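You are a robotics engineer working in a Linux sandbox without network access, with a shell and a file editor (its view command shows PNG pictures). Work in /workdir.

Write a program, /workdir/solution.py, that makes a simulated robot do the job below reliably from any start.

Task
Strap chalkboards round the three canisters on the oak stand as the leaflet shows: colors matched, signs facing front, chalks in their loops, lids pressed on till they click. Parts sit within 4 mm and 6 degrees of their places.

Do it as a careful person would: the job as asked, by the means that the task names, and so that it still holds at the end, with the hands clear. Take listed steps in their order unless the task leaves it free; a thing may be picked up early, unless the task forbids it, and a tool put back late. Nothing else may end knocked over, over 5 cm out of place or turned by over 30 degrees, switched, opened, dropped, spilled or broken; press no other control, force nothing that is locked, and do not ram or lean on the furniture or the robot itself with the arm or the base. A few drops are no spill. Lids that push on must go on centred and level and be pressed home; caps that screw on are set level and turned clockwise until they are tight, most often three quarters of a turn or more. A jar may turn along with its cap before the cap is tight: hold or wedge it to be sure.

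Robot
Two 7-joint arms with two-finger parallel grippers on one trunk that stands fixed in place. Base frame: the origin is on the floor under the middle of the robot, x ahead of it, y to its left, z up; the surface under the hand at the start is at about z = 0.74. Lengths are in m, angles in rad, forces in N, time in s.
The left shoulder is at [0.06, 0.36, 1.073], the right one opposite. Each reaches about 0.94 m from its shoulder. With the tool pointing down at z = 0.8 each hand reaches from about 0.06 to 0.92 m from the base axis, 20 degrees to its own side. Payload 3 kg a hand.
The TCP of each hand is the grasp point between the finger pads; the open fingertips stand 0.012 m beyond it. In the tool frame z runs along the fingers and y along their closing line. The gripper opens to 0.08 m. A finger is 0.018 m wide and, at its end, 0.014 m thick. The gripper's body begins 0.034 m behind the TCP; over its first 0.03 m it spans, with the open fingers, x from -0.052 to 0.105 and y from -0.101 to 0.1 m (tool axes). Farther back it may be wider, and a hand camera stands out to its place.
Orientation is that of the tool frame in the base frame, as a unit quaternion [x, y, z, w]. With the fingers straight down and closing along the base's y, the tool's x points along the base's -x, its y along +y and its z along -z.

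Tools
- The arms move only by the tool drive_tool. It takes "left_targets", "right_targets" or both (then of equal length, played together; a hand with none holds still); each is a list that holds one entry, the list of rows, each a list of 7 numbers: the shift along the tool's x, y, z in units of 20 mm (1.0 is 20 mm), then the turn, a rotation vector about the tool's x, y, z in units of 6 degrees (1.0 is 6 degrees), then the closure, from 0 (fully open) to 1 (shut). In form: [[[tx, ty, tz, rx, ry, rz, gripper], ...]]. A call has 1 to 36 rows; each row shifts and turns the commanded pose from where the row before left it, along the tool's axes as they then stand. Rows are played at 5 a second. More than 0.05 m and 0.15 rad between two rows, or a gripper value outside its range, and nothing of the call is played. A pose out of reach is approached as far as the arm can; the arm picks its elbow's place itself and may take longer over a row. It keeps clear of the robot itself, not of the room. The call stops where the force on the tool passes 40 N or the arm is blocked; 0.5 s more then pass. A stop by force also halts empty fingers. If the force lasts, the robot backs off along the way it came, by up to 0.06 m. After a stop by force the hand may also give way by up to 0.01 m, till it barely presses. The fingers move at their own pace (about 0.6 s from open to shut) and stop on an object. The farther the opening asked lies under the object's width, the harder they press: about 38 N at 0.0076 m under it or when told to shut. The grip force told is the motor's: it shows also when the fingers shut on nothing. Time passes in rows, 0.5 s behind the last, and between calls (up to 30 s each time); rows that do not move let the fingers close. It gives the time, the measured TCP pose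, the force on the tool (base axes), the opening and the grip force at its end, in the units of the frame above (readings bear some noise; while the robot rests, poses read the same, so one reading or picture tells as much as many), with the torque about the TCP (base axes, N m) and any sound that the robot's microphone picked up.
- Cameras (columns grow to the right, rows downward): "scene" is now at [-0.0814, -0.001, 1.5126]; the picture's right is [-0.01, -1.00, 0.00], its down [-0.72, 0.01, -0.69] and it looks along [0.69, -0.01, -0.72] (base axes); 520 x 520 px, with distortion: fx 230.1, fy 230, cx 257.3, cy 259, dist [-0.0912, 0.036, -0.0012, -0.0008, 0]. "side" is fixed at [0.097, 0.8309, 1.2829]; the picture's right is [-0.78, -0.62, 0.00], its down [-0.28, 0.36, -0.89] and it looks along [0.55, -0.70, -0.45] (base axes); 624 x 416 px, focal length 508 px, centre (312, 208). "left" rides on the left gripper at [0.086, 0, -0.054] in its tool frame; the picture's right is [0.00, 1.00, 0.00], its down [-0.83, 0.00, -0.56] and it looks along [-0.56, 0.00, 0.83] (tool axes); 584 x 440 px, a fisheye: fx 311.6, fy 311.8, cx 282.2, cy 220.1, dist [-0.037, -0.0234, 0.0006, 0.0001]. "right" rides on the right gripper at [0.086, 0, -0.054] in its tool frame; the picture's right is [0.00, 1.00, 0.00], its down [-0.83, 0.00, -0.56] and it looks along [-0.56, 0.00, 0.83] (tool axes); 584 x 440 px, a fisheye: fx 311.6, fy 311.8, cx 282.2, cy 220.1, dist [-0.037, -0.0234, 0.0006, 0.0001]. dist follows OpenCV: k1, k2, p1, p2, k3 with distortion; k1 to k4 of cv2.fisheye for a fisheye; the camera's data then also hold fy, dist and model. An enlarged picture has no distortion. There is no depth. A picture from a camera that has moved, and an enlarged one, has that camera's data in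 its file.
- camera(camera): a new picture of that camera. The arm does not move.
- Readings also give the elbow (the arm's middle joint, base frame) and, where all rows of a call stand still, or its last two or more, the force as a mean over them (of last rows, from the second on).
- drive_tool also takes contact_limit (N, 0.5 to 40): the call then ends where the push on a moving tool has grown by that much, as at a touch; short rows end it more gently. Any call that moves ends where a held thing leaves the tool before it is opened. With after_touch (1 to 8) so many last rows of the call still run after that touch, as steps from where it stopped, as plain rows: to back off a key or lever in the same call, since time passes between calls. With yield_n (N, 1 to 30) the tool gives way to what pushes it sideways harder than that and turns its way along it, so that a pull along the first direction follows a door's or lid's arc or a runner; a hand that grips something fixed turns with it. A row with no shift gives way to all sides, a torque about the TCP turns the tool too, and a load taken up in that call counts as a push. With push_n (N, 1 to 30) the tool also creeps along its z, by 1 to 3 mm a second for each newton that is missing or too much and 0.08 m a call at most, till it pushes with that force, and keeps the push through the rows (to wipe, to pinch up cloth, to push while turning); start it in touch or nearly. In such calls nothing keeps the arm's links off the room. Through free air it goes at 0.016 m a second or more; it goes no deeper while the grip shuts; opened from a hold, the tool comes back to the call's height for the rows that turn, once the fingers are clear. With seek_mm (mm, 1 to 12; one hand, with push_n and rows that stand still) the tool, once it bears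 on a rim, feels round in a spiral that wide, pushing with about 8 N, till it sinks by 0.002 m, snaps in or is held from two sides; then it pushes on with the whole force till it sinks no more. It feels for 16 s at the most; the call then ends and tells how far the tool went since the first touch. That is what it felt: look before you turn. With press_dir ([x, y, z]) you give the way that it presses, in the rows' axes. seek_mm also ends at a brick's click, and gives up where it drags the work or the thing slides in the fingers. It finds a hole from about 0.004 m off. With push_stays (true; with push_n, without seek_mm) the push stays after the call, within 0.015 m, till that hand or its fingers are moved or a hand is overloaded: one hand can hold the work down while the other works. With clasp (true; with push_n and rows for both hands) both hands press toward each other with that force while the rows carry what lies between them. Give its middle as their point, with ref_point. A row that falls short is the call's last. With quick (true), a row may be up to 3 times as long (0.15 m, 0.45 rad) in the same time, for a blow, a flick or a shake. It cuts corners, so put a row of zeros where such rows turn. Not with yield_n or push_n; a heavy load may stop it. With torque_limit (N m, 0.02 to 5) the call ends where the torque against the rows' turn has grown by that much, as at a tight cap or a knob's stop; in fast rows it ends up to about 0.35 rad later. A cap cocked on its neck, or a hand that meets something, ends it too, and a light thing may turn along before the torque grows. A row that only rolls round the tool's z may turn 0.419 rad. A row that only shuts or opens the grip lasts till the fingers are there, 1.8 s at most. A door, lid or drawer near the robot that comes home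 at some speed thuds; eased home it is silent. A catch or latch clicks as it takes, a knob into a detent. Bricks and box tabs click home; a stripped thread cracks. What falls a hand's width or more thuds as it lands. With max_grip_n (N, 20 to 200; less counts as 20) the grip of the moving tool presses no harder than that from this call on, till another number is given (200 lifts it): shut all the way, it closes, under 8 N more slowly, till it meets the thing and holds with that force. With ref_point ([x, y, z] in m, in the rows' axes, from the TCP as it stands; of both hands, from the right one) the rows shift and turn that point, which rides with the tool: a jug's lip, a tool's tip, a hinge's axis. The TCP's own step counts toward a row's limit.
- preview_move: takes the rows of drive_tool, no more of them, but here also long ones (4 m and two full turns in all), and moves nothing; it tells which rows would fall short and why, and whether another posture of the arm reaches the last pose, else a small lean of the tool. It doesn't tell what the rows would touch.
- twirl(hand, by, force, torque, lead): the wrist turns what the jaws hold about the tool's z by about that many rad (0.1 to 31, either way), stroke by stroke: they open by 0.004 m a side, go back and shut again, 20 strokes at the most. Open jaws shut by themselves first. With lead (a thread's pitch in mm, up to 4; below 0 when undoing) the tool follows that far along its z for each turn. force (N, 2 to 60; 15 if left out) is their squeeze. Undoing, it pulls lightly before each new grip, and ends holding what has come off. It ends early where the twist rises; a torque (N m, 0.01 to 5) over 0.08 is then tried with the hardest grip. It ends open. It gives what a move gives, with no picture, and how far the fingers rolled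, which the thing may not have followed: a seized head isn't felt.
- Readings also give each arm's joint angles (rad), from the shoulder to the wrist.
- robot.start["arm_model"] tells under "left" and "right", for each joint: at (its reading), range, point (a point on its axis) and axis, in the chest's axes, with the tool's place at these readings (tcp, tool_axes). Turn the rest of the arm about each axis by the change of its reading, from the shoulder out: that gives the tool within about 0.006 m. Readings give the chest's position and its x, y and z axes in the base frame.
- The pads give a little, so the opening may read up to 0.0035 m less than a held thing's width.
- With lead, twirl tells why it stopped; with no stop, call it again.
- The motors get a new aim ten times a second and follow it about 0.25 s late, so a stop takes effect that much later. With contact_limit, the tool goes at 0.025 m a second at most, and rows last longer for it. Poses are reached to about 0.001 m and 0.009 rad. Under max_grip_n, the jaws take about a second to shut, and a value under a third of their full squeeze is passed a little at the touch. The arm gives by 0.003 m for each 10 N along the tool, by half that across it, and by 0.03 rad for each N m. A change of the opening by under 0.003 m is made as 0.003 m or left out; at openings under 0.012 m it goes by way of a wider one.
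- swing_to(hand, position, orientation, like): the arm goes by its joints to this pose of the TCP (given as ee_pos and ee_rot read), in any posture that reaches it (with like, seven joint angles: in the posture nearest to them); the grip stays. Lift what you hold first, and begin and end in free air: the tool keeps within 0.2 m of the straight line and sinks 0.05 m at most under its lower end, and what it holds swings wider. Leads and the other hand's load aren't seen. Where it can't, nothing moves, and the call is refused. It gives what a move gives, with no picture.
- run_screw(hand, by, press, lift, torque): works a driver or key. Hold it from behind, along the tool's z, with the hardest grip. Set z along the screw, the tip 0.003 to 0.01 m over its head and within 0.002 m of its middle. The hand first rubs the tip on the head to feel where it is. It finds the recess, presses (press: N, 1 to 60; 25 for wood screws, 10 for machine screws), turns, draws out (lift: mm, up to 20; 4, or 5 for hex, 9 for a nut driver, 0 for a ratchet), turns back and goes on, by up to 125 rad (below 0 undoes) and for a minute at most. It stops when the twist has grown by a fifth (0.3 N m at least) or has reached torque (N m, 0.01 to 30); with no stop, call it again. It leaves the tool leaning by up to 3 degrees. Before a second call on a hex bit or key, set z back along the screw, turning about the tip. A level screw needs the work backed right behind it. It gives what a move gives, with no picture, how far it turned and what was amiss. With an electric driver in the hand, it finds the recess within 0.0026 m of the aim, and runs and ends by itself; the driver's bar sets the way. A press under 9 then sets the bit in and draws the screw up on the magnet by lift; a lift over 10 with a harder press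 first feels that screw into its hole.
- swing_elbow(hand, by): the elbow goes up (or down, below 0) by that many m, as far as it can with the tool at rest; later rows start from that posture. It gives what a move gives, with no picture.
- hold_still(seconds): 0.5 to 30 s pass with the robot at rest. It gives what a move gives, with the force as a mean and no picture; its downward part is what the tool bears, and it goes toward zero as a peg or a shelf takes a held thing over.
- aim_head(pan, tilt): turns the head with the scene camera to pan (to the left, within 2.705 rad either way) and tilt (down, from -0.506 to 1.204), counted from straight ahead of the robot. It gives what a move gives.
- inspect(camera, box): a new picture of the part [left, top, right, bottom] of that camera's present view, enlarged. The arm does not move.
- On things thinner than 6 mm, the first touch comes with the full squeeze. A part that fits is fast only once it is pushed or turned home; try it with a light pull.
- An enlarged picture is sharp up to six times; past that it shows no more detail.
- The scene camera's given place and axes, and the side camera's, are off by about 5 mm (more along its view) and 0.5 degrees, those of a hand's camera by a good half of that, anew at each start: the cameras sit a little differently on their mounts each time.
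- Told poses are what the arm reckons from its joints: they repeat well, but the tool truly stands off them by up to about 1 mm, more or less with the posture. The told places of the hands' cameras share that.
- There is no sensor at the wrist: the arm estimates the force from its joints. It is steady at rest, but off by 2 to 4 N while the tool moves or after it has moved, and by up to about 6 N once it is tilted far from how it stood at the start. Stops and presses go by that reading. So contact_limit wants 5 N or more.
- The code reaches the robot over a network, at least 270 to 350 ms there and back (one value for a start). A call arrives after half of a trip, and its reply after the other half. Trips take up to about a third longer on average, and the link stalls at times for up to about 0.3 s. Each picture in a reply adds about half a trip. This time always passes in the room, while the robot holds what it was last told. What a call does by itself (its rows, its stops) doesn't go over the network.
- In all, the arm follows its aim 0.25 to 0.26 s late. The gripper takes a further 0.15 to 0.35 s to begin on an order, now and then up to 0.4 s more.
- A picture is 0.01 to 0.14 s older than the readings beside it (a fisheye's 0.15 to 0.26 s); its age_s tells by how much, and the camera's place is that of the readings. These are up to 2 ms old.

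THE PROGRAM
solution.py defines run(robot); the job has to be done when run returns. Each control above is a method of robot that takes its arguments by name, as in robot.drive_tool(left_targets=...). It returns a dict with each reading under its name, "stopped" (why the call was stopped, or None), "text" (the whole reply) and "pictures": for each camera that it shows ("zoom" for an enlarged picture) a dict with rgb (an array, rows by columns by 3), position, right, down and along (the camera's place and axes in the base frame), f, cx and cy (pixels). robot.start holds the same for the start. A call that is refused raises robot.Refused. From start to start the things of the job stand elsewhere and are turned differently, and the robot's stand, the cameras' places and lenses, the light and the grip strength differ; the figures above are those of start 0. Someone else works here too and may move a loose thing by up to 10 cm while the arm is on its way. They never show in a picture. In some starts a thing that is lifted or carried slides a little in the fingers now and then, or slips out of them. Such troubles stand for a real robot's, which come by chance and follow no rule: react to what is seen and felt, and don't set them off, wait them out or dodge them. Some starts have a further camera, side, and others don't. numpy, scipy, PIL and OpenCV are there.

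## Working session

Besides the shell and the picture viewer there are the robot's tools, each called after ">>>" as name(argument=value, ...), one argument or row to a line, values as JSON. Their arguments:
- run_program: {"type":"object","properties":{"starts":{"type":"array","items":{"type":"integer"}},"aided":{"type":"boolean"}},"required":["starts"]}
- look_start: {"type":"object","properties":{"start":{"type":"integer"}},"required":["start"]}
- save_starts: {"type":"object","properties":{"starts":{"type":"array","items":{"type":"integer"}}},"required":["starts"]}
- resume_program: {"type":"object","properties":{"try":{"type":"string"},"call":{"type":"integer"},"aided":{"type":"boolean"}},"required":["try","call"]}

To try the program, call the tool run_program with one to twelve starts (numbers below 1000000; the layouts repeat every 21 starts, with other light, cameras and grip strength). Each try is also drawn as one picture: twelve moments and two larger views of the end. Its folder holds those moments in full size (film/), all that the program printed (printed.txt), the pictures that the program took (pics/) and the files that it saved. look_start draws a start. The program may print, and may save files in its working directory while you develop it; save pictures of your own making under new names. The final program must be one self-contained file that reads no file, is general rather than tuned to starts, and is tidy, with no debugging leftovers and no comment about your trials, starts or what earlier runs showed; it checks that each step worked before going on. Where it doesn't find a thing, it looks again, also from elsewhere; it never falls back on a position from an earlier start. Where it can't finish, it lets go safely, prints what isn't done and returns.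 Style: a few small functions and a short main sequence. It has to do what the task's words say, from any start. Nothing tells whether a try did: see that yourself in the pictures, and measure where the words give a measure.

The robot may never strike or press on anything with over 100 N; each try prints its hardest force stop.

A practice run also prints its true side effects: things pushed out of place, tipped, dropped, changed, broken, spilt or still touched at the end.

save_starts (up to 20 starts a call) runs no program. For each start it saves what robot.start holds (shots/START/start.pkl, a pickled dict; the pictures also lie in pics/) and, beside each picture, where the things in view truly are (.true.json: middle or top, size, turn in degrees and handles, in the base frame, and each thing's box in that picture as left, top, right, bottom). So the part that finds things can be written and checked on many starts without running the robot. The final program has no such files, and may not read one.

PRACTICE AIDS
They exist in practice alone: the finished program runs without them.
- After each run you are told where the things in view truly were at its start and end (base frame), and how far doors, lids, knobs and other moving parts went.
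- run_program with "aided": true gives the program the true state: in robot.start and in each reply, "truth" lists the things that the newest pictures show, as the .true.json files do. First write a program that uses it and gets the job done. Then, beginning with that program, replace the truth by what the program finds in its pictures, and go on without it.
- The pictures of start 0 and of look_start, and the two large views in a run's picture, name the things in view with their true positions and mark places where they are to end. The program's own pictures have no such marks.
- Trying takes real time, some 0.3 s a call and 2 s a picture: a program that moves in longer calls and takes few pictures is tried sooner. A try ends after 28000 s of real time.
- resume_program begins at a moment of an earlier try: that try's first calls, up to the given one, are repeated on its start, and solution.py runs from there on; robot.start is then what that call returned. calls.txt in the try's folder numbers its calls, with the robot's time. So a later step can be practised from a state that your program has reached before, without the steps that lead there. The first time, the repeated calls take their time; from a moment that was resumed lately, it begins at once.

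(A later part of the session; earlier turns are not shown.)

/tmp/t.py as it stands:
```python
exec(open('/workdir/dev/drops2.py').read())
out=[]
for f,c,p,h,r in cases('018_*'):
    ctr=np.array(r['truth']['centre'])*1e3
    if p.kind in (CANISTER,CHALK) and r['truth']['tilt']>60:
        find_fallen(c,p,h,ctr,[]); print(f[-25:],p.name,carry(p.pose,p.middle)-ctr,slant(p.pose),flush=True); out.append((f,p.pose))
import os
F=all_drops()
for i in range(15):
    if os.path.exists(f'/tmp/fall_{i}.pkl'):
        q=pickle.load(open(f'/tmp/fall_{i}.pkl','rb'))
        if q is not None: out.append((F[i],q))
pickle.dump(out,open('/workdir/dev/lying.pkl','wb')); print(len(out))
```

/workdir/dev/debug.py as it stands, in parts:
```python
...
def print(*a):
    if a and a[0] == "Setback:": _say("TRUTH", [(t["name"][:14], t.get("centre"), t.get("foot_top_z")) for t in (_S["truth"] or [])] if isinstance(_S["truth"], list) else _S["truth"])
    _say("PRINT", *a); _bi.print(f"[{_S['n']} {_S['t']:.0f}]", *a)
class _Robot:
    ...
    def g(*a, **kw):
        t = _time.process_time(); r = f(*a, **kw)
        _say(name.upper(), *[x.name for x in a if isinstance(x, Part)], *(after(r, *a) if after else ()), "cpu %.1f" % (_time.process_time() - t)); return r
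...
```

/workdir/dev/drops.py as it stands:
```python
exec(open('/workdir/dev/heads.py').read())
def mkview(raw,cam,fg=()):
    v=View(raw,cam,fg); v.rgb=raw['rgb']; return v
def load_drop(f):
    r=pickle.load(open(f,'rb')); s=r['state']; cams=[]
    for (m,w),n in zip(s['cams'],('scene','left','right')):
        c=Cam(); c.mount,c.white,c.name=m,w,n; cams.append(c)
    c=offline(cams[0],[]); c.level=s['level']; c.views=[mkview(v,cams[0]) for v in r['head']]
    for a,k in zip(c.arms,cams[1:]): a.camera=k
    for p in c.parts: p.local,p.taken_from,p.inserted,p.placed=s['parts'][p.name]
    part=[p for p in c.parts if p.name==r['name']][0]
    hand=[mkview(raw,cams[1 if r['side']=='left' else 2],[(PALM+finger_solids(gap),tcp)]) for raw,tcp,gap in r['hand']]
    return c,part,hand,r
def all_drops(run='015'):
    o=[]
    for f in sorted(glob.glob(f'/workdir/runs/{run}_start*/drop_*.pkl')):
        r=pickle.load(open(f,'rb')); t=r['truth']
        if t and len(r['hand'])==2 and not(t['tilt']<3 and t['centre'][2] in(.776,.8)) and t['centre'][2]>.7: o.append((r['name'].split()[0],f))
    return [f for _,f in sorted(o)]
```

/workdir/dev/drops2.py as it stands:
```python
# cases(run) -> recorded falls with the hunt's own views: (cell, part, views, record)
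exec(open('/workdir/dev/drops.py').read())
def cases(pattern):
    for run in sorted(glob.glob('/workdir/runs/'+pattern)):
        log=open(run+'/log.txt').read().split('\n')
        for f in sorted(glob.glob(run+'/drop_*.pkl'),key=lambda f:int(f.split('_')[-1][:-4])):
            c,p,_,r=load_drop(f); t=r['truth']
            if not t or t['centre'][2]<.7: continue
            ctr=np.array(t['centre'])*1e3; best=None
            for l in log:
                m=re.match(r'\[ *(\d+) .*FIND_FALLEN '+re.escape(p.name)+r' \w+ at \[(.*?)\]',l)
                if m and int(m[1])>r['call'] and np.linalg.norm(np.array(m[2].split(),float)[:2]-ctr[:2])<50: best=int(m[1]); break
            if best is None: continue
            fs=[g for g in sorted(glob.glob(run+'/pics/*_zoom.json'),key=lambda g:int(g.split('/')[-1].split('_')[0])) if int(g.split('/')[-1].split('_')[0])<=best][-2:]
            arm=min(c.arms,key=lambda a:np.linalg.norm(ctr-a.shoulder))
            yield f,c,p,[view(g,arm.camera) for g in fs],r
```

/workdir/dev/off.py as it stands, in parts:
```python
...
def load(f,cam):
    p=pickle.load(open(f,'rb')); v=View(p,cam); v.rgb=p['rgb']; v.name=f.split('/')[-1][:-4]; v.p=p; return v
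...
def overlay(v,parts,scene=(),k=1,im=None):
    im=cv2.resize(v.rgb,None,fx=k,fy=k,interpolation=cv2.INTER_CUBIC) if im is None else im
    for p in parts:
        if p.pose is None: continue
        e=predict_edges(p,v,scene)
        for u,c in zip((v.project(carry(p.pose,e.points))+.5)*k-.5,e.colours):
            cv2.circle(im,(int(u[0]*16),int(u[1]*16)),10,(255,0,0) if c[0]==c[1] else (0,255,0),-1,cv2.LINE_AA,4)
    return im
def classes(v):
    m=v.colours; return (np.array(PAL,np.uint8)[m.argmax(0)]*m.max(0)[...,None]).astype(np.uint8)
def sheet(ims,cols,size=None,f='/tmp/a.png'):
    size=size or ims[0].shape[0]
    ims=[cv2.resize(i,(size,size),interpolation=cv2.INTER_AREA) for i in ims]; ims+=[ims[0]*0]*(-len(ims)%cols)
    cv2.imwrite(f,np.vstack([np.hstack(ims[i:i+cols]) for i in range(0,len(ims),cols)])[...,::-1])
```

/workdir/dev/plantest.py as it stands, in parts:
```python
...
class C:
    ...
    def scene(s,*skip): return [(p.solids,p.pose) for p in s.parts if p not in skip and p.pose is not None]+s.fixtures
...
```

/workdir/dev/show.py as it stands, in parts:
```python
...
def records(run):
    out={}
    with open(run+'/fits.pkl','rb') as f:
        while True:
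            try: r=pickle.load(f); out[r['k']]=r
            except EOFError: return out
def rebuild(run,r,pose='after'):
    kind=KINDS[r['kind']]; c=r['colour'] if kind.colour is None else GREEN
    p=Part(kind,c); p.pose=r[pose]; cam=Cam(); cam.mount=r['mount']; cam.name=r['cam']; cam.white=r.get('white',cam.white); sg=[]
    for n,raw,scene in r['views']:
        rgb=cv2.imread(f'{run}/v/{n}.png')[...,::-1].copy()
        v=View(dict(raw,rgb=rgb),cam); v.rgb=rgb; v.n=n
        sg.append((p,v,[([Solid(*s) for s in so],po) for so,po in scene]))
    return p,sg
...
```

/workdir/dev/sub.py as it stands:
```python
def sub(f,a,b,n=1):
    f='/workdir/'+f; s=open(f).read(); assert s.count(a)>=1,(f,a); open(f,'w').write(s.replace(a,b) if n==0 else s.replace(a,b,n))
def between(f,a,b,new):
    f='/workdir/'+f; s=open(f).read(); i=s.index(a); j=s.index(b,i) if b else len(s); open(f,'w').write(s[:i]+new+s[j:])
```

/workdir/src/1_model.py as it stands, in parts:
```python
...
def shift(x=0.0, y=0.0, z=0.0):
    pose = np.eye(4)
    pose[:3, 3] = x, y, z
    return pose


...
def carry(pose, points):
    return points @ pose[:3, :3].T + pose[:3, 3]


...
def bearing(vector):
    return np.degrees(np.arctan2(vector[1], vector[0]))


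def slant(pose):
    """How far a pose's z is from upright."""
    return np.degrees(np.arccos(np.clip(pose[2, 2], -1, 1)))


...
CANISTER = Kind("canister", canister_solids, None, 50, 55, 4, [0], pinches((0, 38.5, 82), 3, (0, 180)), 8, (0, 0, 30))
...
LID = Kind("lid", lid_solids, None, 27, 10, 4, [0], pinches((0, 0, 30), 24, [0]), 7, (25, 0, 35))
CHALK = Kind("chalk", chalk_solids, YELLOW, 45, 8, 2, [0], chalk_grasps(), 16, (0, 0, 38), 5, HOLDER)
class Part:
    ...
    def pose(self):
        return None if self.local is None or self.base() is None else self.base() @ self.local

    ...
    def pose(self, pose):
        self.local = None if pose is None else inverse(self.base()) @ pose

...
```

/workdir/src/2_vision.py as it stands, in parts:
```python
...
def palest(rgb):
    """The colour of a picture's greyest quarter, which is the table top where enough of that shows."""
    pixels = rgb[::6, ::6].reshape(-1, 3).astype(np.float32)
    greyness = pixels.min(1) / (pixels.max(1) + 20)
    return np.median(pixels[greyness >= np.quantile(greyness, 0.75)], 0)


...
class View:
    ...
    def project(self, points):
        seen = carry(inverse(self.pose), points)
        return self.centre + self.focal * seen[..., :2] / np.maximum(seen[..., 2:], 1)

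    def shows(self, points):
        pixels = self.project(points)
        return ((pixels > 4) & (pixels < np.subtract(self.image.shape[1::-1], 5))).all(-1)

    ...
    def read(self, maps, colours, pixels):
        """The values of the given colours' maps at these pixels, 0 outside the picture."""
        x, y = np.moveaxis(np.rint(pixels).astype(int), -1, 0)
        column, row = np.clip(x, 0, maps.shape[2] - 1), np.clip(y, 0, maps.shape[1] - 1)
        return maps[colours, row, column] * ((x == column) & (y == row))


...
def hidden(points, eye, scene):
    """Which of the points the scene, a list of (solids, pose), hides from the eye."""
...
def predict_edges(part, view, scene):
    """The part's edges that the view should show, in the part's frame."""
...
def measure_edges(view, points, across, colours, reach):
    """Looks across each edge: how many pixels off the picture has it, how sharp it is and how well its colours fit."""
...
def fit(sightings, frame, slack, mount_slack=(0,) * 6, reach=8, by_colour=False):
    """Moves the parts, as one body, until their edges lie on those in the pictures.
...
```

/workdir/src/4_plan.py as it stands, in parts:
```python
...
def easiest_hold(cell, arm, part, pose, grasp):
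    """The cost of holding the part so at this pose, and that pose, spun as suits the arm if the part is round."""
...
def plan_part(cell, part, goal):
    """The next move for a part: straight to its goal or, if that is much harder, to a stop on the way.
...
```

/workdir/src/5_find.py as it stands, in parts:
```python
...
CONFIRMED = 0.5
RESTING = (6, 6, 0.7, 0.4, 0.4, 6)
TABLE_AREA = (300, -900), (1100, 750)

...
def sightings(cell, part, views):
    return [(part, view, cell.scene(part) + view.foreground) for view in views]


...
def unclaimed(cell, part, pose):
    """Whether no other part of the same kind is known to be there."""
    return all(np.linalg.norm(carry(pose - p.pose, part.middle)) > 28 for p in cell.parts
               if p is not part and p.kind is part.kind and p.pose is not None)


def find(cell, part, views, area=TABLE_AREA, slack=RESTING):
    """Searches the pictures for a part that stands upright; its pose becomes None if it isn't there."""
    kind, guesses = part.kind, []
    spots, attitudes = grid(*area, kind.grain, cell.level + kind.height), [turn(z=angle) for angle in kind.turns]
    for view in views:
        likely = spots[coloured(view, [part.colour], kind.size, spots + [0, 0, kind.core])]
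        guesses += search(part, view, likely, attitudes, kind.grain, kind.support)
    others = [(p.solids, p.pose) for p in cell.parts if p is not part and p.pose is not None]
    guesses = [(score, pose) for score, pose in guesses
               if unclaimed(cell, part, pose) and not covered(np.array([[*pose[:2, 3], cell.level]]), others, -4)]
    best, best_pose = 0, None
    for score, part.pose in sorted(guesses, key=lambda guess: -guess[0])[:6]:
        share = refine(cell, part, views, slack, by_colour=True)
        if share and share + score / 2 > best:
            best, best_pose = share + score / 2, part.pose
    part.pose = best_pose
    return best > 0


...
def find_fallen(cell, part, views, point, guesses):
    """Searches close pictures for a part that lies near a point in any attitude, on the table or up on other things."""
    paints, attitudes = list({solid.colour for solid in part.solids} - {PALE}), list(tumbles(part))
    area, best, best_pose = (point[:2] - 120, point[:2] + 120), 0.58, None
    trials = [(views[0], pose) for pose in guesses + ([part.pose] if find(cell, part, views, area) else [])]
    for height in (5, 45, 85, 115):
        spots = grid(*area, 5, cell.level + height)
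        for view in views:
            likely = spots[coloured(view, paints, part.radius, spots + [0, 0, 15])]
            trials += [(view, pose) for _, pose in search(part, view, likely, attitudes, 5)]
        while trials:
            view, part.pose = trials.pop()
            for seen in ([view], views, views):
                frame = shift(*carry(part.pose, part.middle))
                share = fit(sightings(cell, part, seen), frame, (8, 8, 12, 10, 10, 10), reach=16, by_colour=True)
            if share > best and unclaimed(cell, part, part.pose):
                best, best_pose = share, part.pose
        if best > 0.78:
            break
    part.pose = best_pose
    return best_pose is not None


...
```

View /tmp/a.png

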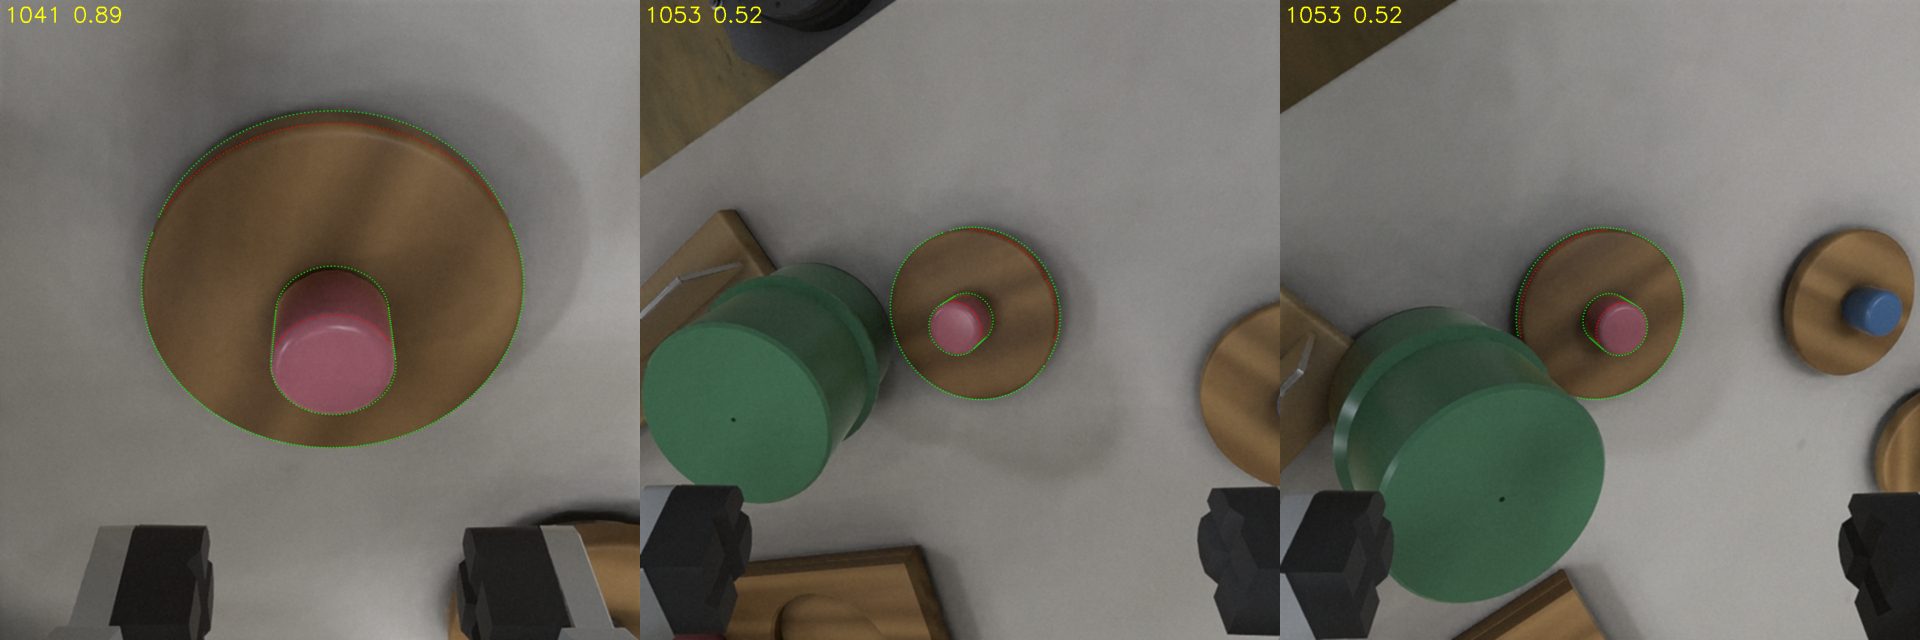

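```bash
cd /workdir; export OMP_NUM_THREADS=1; python3 - <<'E'
import sys; sys.path.insert(0,'/workdir/dev')
from sub import *
between('dev/drops2.py',"            fs=[g for g","            arm=min","""            ns=sorted(int(g.split('/')[-1][:-4]) for g in glob.glob(run+'/v/*.png')); zs=sorted(glob.glob(run+'/pics/*_zoom.json'),key=lambda g:int(g.split('/')[-1].split('_')[0]))
            fs=[z for n,z in zip(ns,zs) if n<=best][-2:]
""")
E
cat > /tmp/s.py <<'E'
import sys; __name__='x'
exec(open('/workdir/dev/show.py').read())
# hue / sat / val of lid top, lid knob, stand top, strap over all runs' hand fits
import collections
rows=collections.defaultdict(list)
for run in sorted(glob.glob('runs/01[458]_start*')):
    R=records(run); per=collections.defaultdict(list)
    for k,r in R.items():
        if r['share']<0.5 or r['cam']=='scene' or r['kind'] not in('lid','strap','stand') or len(per[r['kind'],r['cam']])>=6 or (r['slack'][1]==0.8): continue
        p,sg=rebuild(run,r); v=sg[0][1]
        a=np.radians(np.arange(0,360,10))
        P={'lid':np.c_[30*np.cos(a),30*np.sin(a),14.3+0*a],'strap':np.c_[42.6*np.cos(a),42.6*np.sin(a),18+0*a],'stand':np.c_[np.linspace(-170,170,36),-52+0*a,18+0*a]}[r['kind']]
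        P=carry(p.pose,P); P=P[v.shows(P)&~hidden(P,v.pose[:3,3],sg[0][2])]
        if len(P)<6: continue
        light=np.clip(palest(v.image).mean()/v.camera.white.mean(),.7,1.3); hsv=cv2.cvtColor(np.float32(v.image/(light*v.camera.white)),cv2.COLOR_RGB2HSV)
        u=np.rint(v.project(P)).astype(int); per[r['kind'],r['cam']].append(np.median(hsv[u[:,1],u[:,0]],0))
    print(run[-11:],' '.join('%s%s %.0f/%.2f/%.2f'%(k[:3],c[0],*np.median(x,0)) for (k,c),x in sorted(per.items()) if x))
E
python3 /tmp/s.py
```

```text
014_start10 lidl 34/0.50/0.63 lidr 33/0.44/0.63 stal 32/0.46/0.60 star 30/0.37/0.68 strl 24/0.57/0.29 strr 22/0.54/0.55
014_start11 lidl 34/0.48/0.66 lidr 33/0.46/0.68 stal 33/0.49/0.45 star 32/0.43/0.65 strr 23/0.53/0.57
014_start14 lidl 33/0.49/0.63 stal 32/0.50/0.56 star 32/0.42/0.71 strl 23/0.53/0.32 strr 22/0.52/0.56
014_start15 stal 33/0.61/0.40 strr 23/0.58/0.59
014_start16 lidl 33/0.51/0.57 lidr 33/0.45/0.66 stal 33/0.50/0.63 star 32/0.44/0.67 strr 22/0.54/0.56
014_start17 strr 23/0.57/0.59
014_start18 strr 23/0.57/0.60
014_start19 lidl 33/0.49/0.68 lidr 33/0.44/0.75 stal 33/0.48/0.56 star 32/0.43/0.66 strr 22/0.53/0.55
014_start22 lidl 34/0.48/0.64 stal 32/0.43/0.64 star 31/0.42/0.64 strl 21/0.52/0.36 strr 21/0.50/0.55
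/014_start3 lidl 34/0.47/0.69 stal 32/0.46/0.59 star 31/0.41/0.66 strl 23/0.48/0.31 strr 22/0.53/0.56
014_start38 strr 23/0.56/0.60
/014_start5 lidl 33/0.53/0.66 lidr 33/0.45/0.74 stal 32/0.49/0.67 star 33/0.42/0.66 strl 24/0.59/0.35 strr 23/0.50/0.58
/015_start1 lidl 33/0.49/0.74 stal 32/0.45/0.65 strl 23/0.44/0.44 strr 23/0.59/0.59
015_start12 lidl 33/0.46/0.73 stal 31/0.44/0.58 star 31/0.41/0.67 strr 22/0.54/0.62
015_start14 lidl 33/0.47/0.77 lidr 32/0.44/0.66 star 32/0.42/0.67 strr 23/0.56/0.59
015_start15 lidl 33/0.46/0.72 lidr 33/0.48/0.70 star 32/0.43/0.64 strr 23/0.58/0.56
015_start16 lidl 33/0.48/0.72 lidr 32/0.44/0.67 stal 33/0.50/0.64 star 32/0.44/0.67 strr 22/0.56/0.58
015_start17 lidl 33/0.46/0.66 lidr 32/0.45/0.74 stal 32/0.46/0.55 star 32/0.42/0.69 strr 23/0.57/0.55
015_start18 lidl 32/0.50/0.67 stal 32/0.46/0.62 strr 23/0.55/0.60
/015_start2 lidl 33/0.47/0.82 lidr 34/0.48/0.74 star 33/0.47/0.70 strr 22/0.55/0.58
015_start20 stal 32/0.48/0.60 strr 23/0.56/0.62
/015_start4 lidl 33/0.48/0.71 lidr 32/0.43/0.66 stal 33/0.49/0.55 star 32/0.45/0.68 strr 22/0.56/0.59
/015_start7 stal 33/0.44/0.65 star 32/0.44/0.71 strr 23/0.56/0.61
/015_start9 lidl 33/0.47/0.69 lidr 33/0.44/0.73 stal 32/0.45/0.53 star 30/0.36/0.67 strr 22/0.54/0.59
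018_start24 lidl 31/0.43/0.66 stal 31/0.43/0.64 star 33/0.38/0.67 strr 22/0.54/0.58
018_start25 lidl 32/0.47/0.71 star 31/0.43/0.68 strr 23/0.55/0.54
018_start33 lidl 33/0.42/0.54 stal 34/0.47/0.56 star 33/0.43/0.73 strl 24/0.56/0.29 strr 23/0.55/0.59
018_start35 lidl 32/0.42/0.89 lidr 32/0.44/0.76 stal 33/0.47/0.56 star 32/0.43/0.69 strl 24/0.54/0.33 strr 22/0.54/0.59
```

```bash
cd /workdir; export OMP_NUM_THREADS=1; cat > /tmp/s.py <<'E'
import sys; __name__='x'
exec(open('/workdir/dev/show.py').read())
run='runs/018_start24'; r=records(run)[1053]; p,sg=rebuild(run,r); ims=[]
for _,v,sc in sg:
    e=predict_edges(p,v,sc); P=carry(p.pose,e.points); off,sh,match=measure_edges(v,P,e.across@p.pose[:3,:3].T,e.colours,3)
    for pair in {tuple(sorted(c)) for c in e.colours}:
        m=(np.sort(e.colours,1)==pair).all(1); print(pair,m.sum(),'found %.2f sharp %.2f match %.2f'%((abs(off[m])<1.5).mean(),(sh[m]>.1).mean(),(match[m]>.5).mean()))
    u=v.project(carry(p.pose,np.array([0,0,20.]))).astype(int); s=np.s_[u[1]-110:u[1]+110,u[0]-110:u[0]+110]
    ims+=[v.rgb[s],classes(v)[s]]
sheet(ims,4,450)
E
python3 /tmp/s.py
```

```text
(np.int64(1), np.int64(1)) 19 found 0.95 sharp 1.00 match 1.00
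(np.int64(3), np.int64(3)) 47 found 0.15 sharp 1.00 match 0.98
(np.int64(1), np.int64(3)) 75 found 0.87 sharp 1.00 match 0.32
(np.int64(3), np.int64(10)) 168 found 0.98 sharp 1.00 match 1.00
(np.int64(1), np.int64(1)) 19 found 0.58 sharp 1.00 match 0.89
(np.int64(3), np.int64(3)) 46 found 0.17 sharp 1.00 match 0.96
(np.int64(1), np.int64(3)) 75 found 0.91 sharp 1.00 match 0.39
(np.int64(3), np.int64(10)) 140 found 0.98 sharp 1.00 match 0.99
```

View /tmp/a.png

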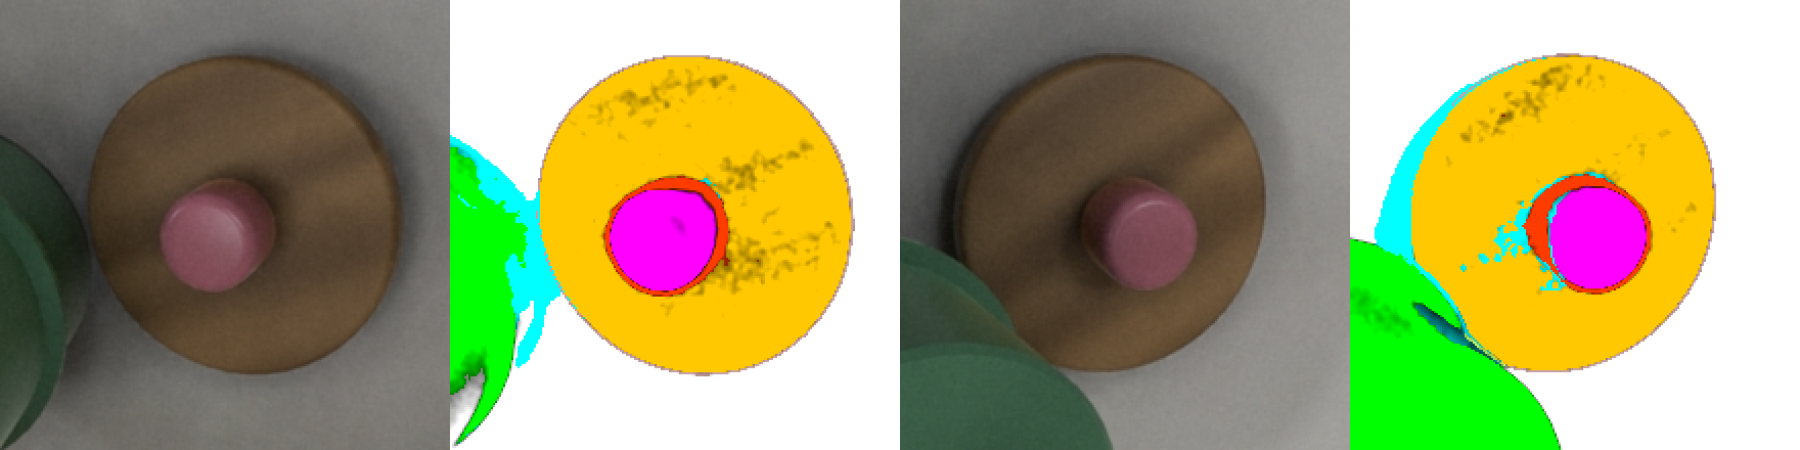

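```bash
cd /workdir; export OMP_NUM_THREADS=1; python3 - <<'E'
import sys; sys.path.insert(0,'/workdir/dev')
from sub import *
between('src/5_find.py',"            for seen in ([view], views, views):","                best, best_pose = share",'''            _, shape, colour = (fit(sightings(cell, part, seen), shift(*carry(part.pose, part.middle)), TUMBLED, reach=16, by_colour=last)
                                for seen, last in (([view], False), (views, False), (views, True)))
            share = np.sqrt(shape * colour)
            if share > best and unclaimed(cell, part, part.pose):
''')
sub('src/5_find.py',"RESTING = (6, 6, 0.7, 0.4, 0.4, 6)\n","RESTING, TUMBLED = (6, 6, 0.7, 0.4, 0.4, 6), (8, 8, 12, 10, 10, 10)\n")
sub('src/5_find.py',"120), 0.58, None","120), 0.55, None")
E
python3 /tmp/t.py
```

```text
s/018_start24/drop_63.pkl canister (green) [ 0.19 -0.6  -2.19] 164.62969317585683
/018_start24/drop_719.pkl chalk (blue) [ 0.18 -1.85 -0.79] 91.04334620472629
s/018_start25/drop_64.pkl canister (green) [ 0.17 -0.41 -0.7 ] 84.75277106568119
/018_start25/drop_605.pkl chalk (pink) [ 0.89 -1.26 -0.13] 89.90859477830672
s/018_start33/drop_86.pkl canister (pink) [-1.61  0.53 -1.64] 84.5956394894442Traceback (most recent call last):
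  File "/tmp/t.py", line 6, in <module>
    find_fallen(c,p,h,ctr,[]); print(f[-25:],p.name,carry(p.pose,p.middle)-ctr,slant(p.pose),flush=True); out.append((f,p.pose))
                                                    ~~~~~^^^^^^^^^^^^^^^^^
  File "<string>", line 45, in carry
TypeError: 'NoneType' object is not subscriptable
```

```bash
cd /workdir; export OMP_NUM_THREADS=1; cat > /tmp/t.py <<'E'
exec(open('/workdir/dev/drops2.py').read())
out=[]
_f=fit; L=[]
def fit(*a,**k):
    s=_f(*a,**k); L.append(s); return s
for f,c,p,h,r in cases('018_*'):
    ctr=np.array(r['truth']['centre'])*1e3
    if p.kind in (CANISTER,CHALK) and r['truth']['tilt']>60 or p.kind is LID:
        L.clear(); s=find_fallen(c,p,h,ctr,[]); print(f[-25:],p.name,s and (carry(p.pose,p.middle)-ctr,slant(p.pose)),np.sort(L)[-3:],flush=True)
        if s and p.kind is not LID: out.append((f,p.pose))
import os
F=all_drops()
for i in range(15):
    if os.path.exists(f'/tmp/fall_{i}.pkl'):
        q=pickle.load(open(f'/tmp/fall_{i}.pkl','rb'))
        if q is not None: out.append((F[i],q))
pickle.dump(out,open('/workdir/dev/lying.pkl','wb')); print(len(out))
E
python3 /tmp/t.py
```

```text
s/018_start24/drop_63.pkl canister (green) (array([ 0.19, -0.6 , -2.19]), np.float64(164.62969317585683)) [0.8  0.84 0.94]
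/018_start24/drop_719.pkl chalk (blue) (array([ 0.18, -1.85, -0.79]), np.float64(91.04334620472629)) [0.82 0.88 0.88]
s/018_start25/drop_64.pkl canister (green) (array([ 0.17, -0.41, -0.7 ]), np.float64(84.75277106568119)) [0.78 0.85 0.86]
/018_start25/drop_605.pkl chalk (pink) (array([ 0.89, -1.26, -0.13]), np.float64(89.90859477830672)) [0.88 0.89 0.92]
s/018_start33/drop_86.pkl canister (pink) (array([-1.61,  0.53, -1.64]), np.float64(84.5956394894442)) [0.78 0.79 0.9 ]
/018_start33/drop_358.pkl lid (green) False [0.85 0.85 0.91]
s/018_start35/drop_84.pkl canister (pink) False [0.37 0.37 0.49]
/018_start35/drop_370.pkl lid (green) (array([ 0.28, -0.08, -2.39]), np.float64(23.40725163010508)) [0.85 0.85 0.86]
/018_start35/drop_520.pkl chalk (blue) (array([-0.3 , -0.53,  0.96]), np.float64(89.50381934742515)) [0.93 1.   1.  ]
21
```

```bash
cd /workdir; export OMP_NUM_THREADS=1; cat > /tmp/t2.py <<'E'
exec(open('/workdir/dev/drops2.py').read())
_f=fit; L=[]
def fit(sg,*a,**k):
    s=_f(sg,*a,**k); L.append((s,sg[0][0].pose,len(sg),k.get('by_colour'))); return s
ims=[]
for f,c,p,h,r in cases('018_start3*'):
    ctr=np.array(r['truth']['centre'])*1e3
    if f.endswith(('358.pkl','_84.pkl')):
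        L.clear(); s=find_fallen(c,p,h,ctr,[]); print(f[-25:],p.name,s)
        G=sorted([(b[0],d[0],d[1]) for b,d in zip(L,L[1:]) if d[3] and b[2]==2 and not b[3]],key=lambda g:np.linalg.norm(carry(g[2],p.middle)-ctr))
        for g in G[:4]: print('  %.2f %.2f'%g[:2],carry(g[2],p.middle)-ctr,slant(g[2]))
        p.pose=G[0][2]
        for v in h: ims+=[overlay(v,[p],c.scene(p),k=2),classes(v)]
sheet(ims,4,450)
E
python3 /tmp/t2.py
```

```text
/018_start33/drop_358.pkl lid (green) False
  0.65 0.45 [-1.71  1.39 -0.97] 19.16006095560075
  0.65 0.45 [-1.74  1.41 -0.98] 19.110666926054623
  0.80 0.00 [ -6.12   3.22 -14.51] 160.31460102369164
  0.43 0.00 [ -8.1    3.27 -13.76] 168.3600693326304
s/018_start35/drop_84.pkl canister (pink) False
  0.30 0.37 [-0.96  1.73 -0.85] 96.0994060402813
  0.26 0.21 [-4.39  3.93  1.69] 143.4516210215112
  0.19 0.15 [-1.06 10.3  -4.53] 131.7903989708122
  0.23 0.21 [-12.77  -2.45  -1.15] 155.8597980450057
```

View /tmp/a.png

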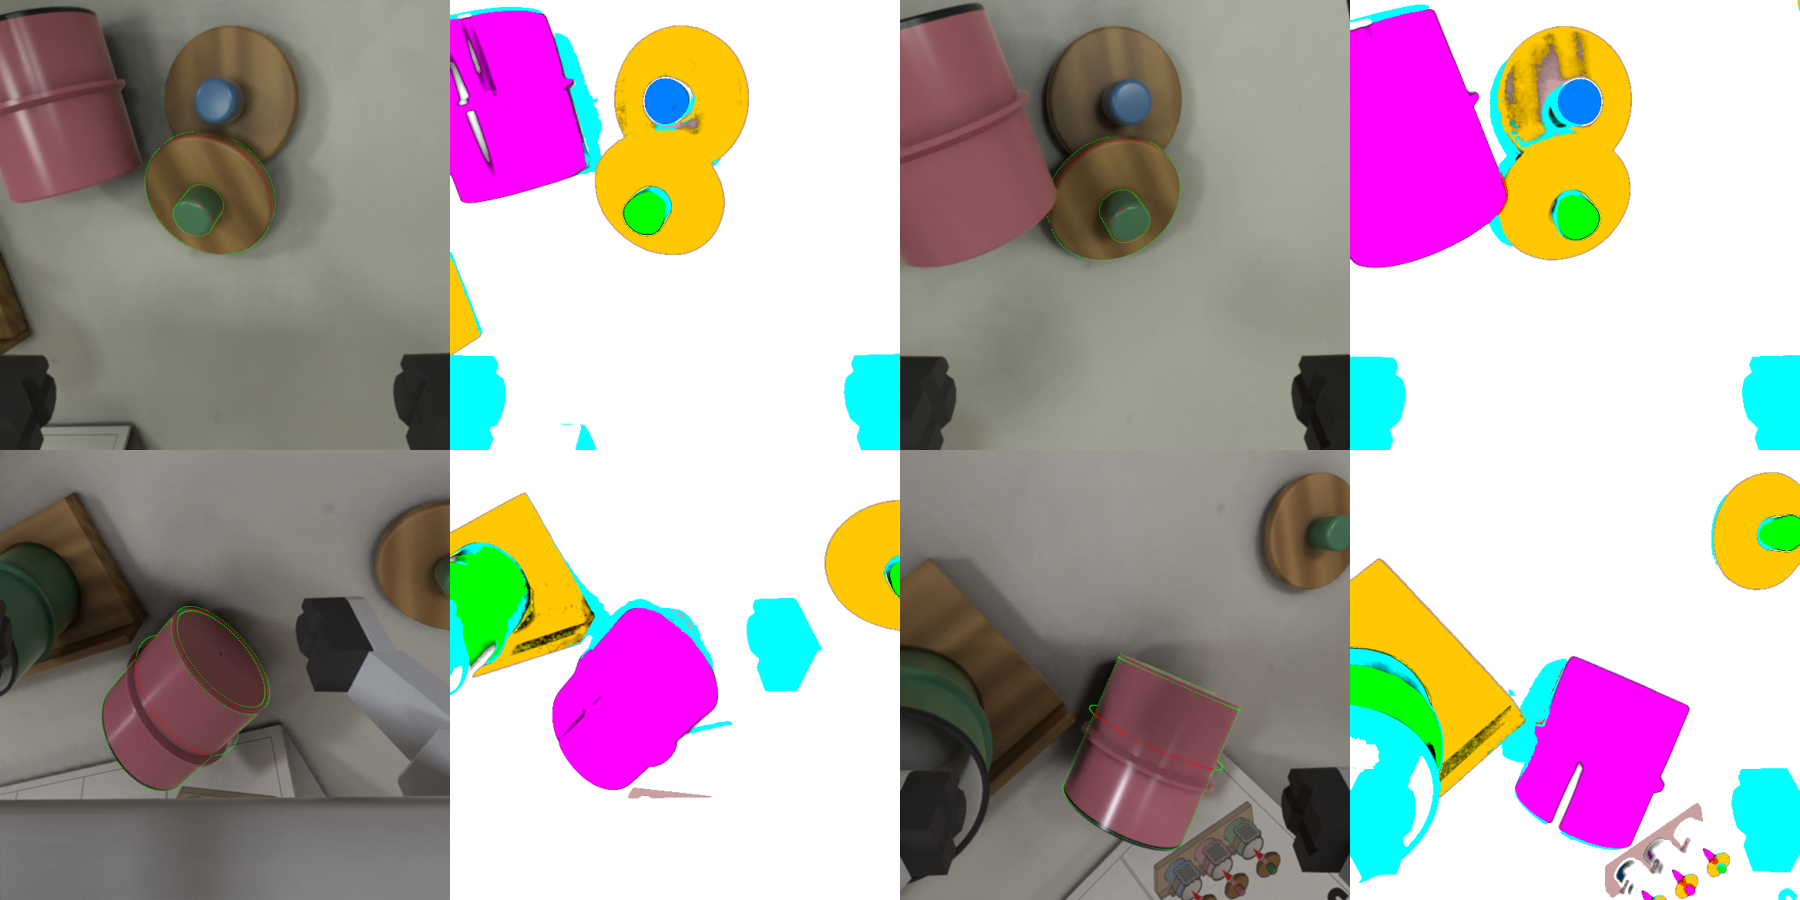

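```bash
cd /workdir; export OMP_NUM_THREADS=1; cat > dev/lyingplan.py <<'E'
exec(open('/workdir/dev/drops2.py').read())
def lean(g): return round(np.degrees(np.arcsin(g.pose[2,0])))
for f,pose in pickle.load(open('/workdir/dev/lying.pkl','rb')):
    c,p,_,r=load_drop(f)
    if p.kind.name not in sys.argv[1:] or slant(pose)>150: continue
    if p.kind.support and p.taken_from is None: p.taken_from=p.pose
    p.pose=pose; goal=shift(z=p.kind.drop)@p.host.pose@p.seat; t=time.time()
    def ok(pose): return ' '.join(a.side[0]+':'+','.join(sorted({str(lean(g)) for g in p.kind.grasps if (abs(lean(g))>30 or slant(p.pose)<40) and easiest_hold(c,a,p,pose,g)[0]<np.inf})) for a in c.arms)
    print(f[-24:],p.name,carry(pose,p.middle).round(),'tilt %.0f az %.0f'%(slant(pose),bearing(pose[:2,2])),'| start',ok(pose),'| goal',ok(goal) if p.kind is CHALK else '',end=' | ')
    pl,host=plan_part(c,p,goal); print('PLAN %.1f'%pl.cost,pl.arm and (pl.arm.side,lean(pl.grasp),host and host.name),end=' ')
    if p.kind is CANISTER:
        for q in c.parts:
            if q.kind is CANISTER and q is not p: q.pose=q.host.pose@q.seat
        print('| others placed',ok(pose),end='')
    print(' %.0fs'%(time.time()-t),flush=True)
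E
(python3 dev/lyingplan.py canister > /tmp/p1 2>&1 & python3 dev/lyingplan.py chalk > /tmp/p2 2>&1; wait; cat /tmp/p1 /tmp/p2)
```

```text
/018_start25/drop_64.pkl canister (green) [662. 183. 783.] tilt 85 az 151 | start l: r: | goal  | PLAN inf None | others placed l:-34,-42,34,42 r:-34,-42,34,42 7s
/018_start33/drop_86.pkl canister (pink) [627. 291. 782.] tilt 85 az 176 | start l: r: | goal  | PLAN inf None | others placed l:-34,-42,34,42 r:-34,-42,34,42 6s
/015_start12/drop_63.pkl canister (green) [686. 182. 798.] tilt 23 az 90 | start l:-10,-18,-26,-34,-42,0,10,18,26,34,42 r:-26,-34,-42,26,34,42 | goal  | PLAN 0.0 ('left', 0, 'stand') | others placed l:-10,-18,-26,-34,-42,0,10,18,26,34,42 r:-26,-34,-42,26,34,42 2s
/015_start15/drop_63.pkl canister (green) [725. 121. 795.] tilt 20 az 91 | start l:-10,-18,-26,-34,-42,0,10,18,26,34,42 r:-18,-26,-34,-42,18,26,34,42 | goal  | PLAN 0.0 ('left', 0, 'stand') | others placed l:-10,-18,-26,-34,-42,0,10,18,26,34,42 r:-18,-26,-34,-42,18,26,34,42 2s
/015_start15/drop_90.pkl canister (pink) [763. 174. 783.] tilt 85 az 90 | start l:-34,-42,34,42 r: | goal  | PLAN 4.4 ('left', -18, 'stand') | others placed l:-34,-42,34,42 r: 1s
s/015_start7/drop_85.pkl canister (pink) [653. 397. 784.] tilt 85 az -144 | start l: r: | goal  | PLAN inf None | others placed l:-34,-42,34,42 r: 7s
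s/015_start9/drop_63.pkl canister (green) [655.  73. 795.] tilt 20 az 95 | start l:-10,-18,-26,-34,-42,0,10,18,26,34,42 r:-10,-18,-26,-34,-42,0,10,18,26,34,42 | goal  | PLAN 0.0 ('left', 0, 'stand') | others placed l:-10,-18,-26,-34,-42,0,10,18,26,34,42 r:-10,-18,-26,-34,-42,0,10,18,26,34,42 2s
018_start24/drop_719.pkl chalk (blue) [ 772. -335.  744.] tilt 91 az -128 | start l: r: | goal l:-34,-42,-50,-58,-66,34,42,62,70 r:-34,-42,-50,-58,-66,34,42,62,70 | PLAN inf None  11s
018_start25/drop_605.pkl chalk (pink) [ 596. -230.  745.] tilt 90 az -134 | start l: r: | goal l:-34,-42,-58,-66,34,42,62 r:-34,-42,-50,-58,-66,34,42,62,70 | PLAN inf None  11s
018_start35/drop_520.pkl chalk (blue) [ 730. -207.  765.] tilt 90 az 23 | start l: r:-42,-50,-58,-66,62,70 | goal l:-50,-58,-66,42,62 r:-34,-42,-50,-58,-66,34,42,62,70 | PLAN 8.5 ('right', -42, 'strap (blue)')  6s
/015_start1/drop_655.pkl chalk (pink) [ 700. -189.  742.] tilt 91 az -55 | start l: r: | goal l:-34,-42,-50,-58,-66,34,42,62,70 r:-34,-42,-50,-58,-66,34,42,62,70 | PLAN inf None  15s
/015_start1/drop_682.pkl chalk (blue) [ 700. -189.  741.] tilt 93 az -55 | start l: r: | goal l:-34,-42,-50,-58,-66,34,42,62,70 r:-34,-42,-50,-58,-66,34,42,62,70 | PLAN inf None  14s
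015_start14/drop_401.pkl chalk (blue) [ 663. -345.  753.] tilt 113 az 162 | start l: r: | goal l: r:-34,-42,-50,-58,-66,34,42,62,70 | PLAN inf None  8s
015_start16/drop_507.pkl chalk (blue) [ 772. -299.  745.] tilt 92 az -126 | start l: r: | goal l: r:-34,-42,-50,-58,-66,34,42,62,70 | PLAN inf None  7s
015_start17/drop_468.pkl chalk (pink) [ 669. -240.  741.] tilt 93 az 51 | start l: r: | goal l:-34,-42,-58,-66,34,42,62,70 r:-34,-42,-58,-66,34,42,62,70 | PLAN inf None  12s
015_start18/drop_350.pkl chalk (green) [675.  -6. 745.] tilt 92 az 77 | start l: r: | goal l:-34,-42,-58,34,42,62,70 r:-34,-42,-58,34,42,62,70 | PLAN inf None  16s
015_start18/drop_378.pkl chalk (pink) [ 626. -140.  748.] tilt 88 az 65 | start l: r: | goal l:-34,-42,-50,-58,-66,34,42,62,70 r:-34,-42,-50,-58,-66,34,42,62,70 | PLAN inf None  17s
/015_start2/drop_344.pkl chalk (blue) [ 648. -458.  755.] tilt 120 az -44 | start l: r:-42,-50,-58,-66,62,70 | goal l: r:-34,-42,-50,-58,-66,34,42,62,70 | PLAN 8.1 ('right', -42, 'strap (blue)')  6s
/015_start4/drop_525.pkl chalk (blue) [ 614. -235.  745.] tilt 90 az -2 | start l: r: | goal l: r:-34,-42,-50,-58,-66,34,42,62,70 | PLAN inf None  13s
```

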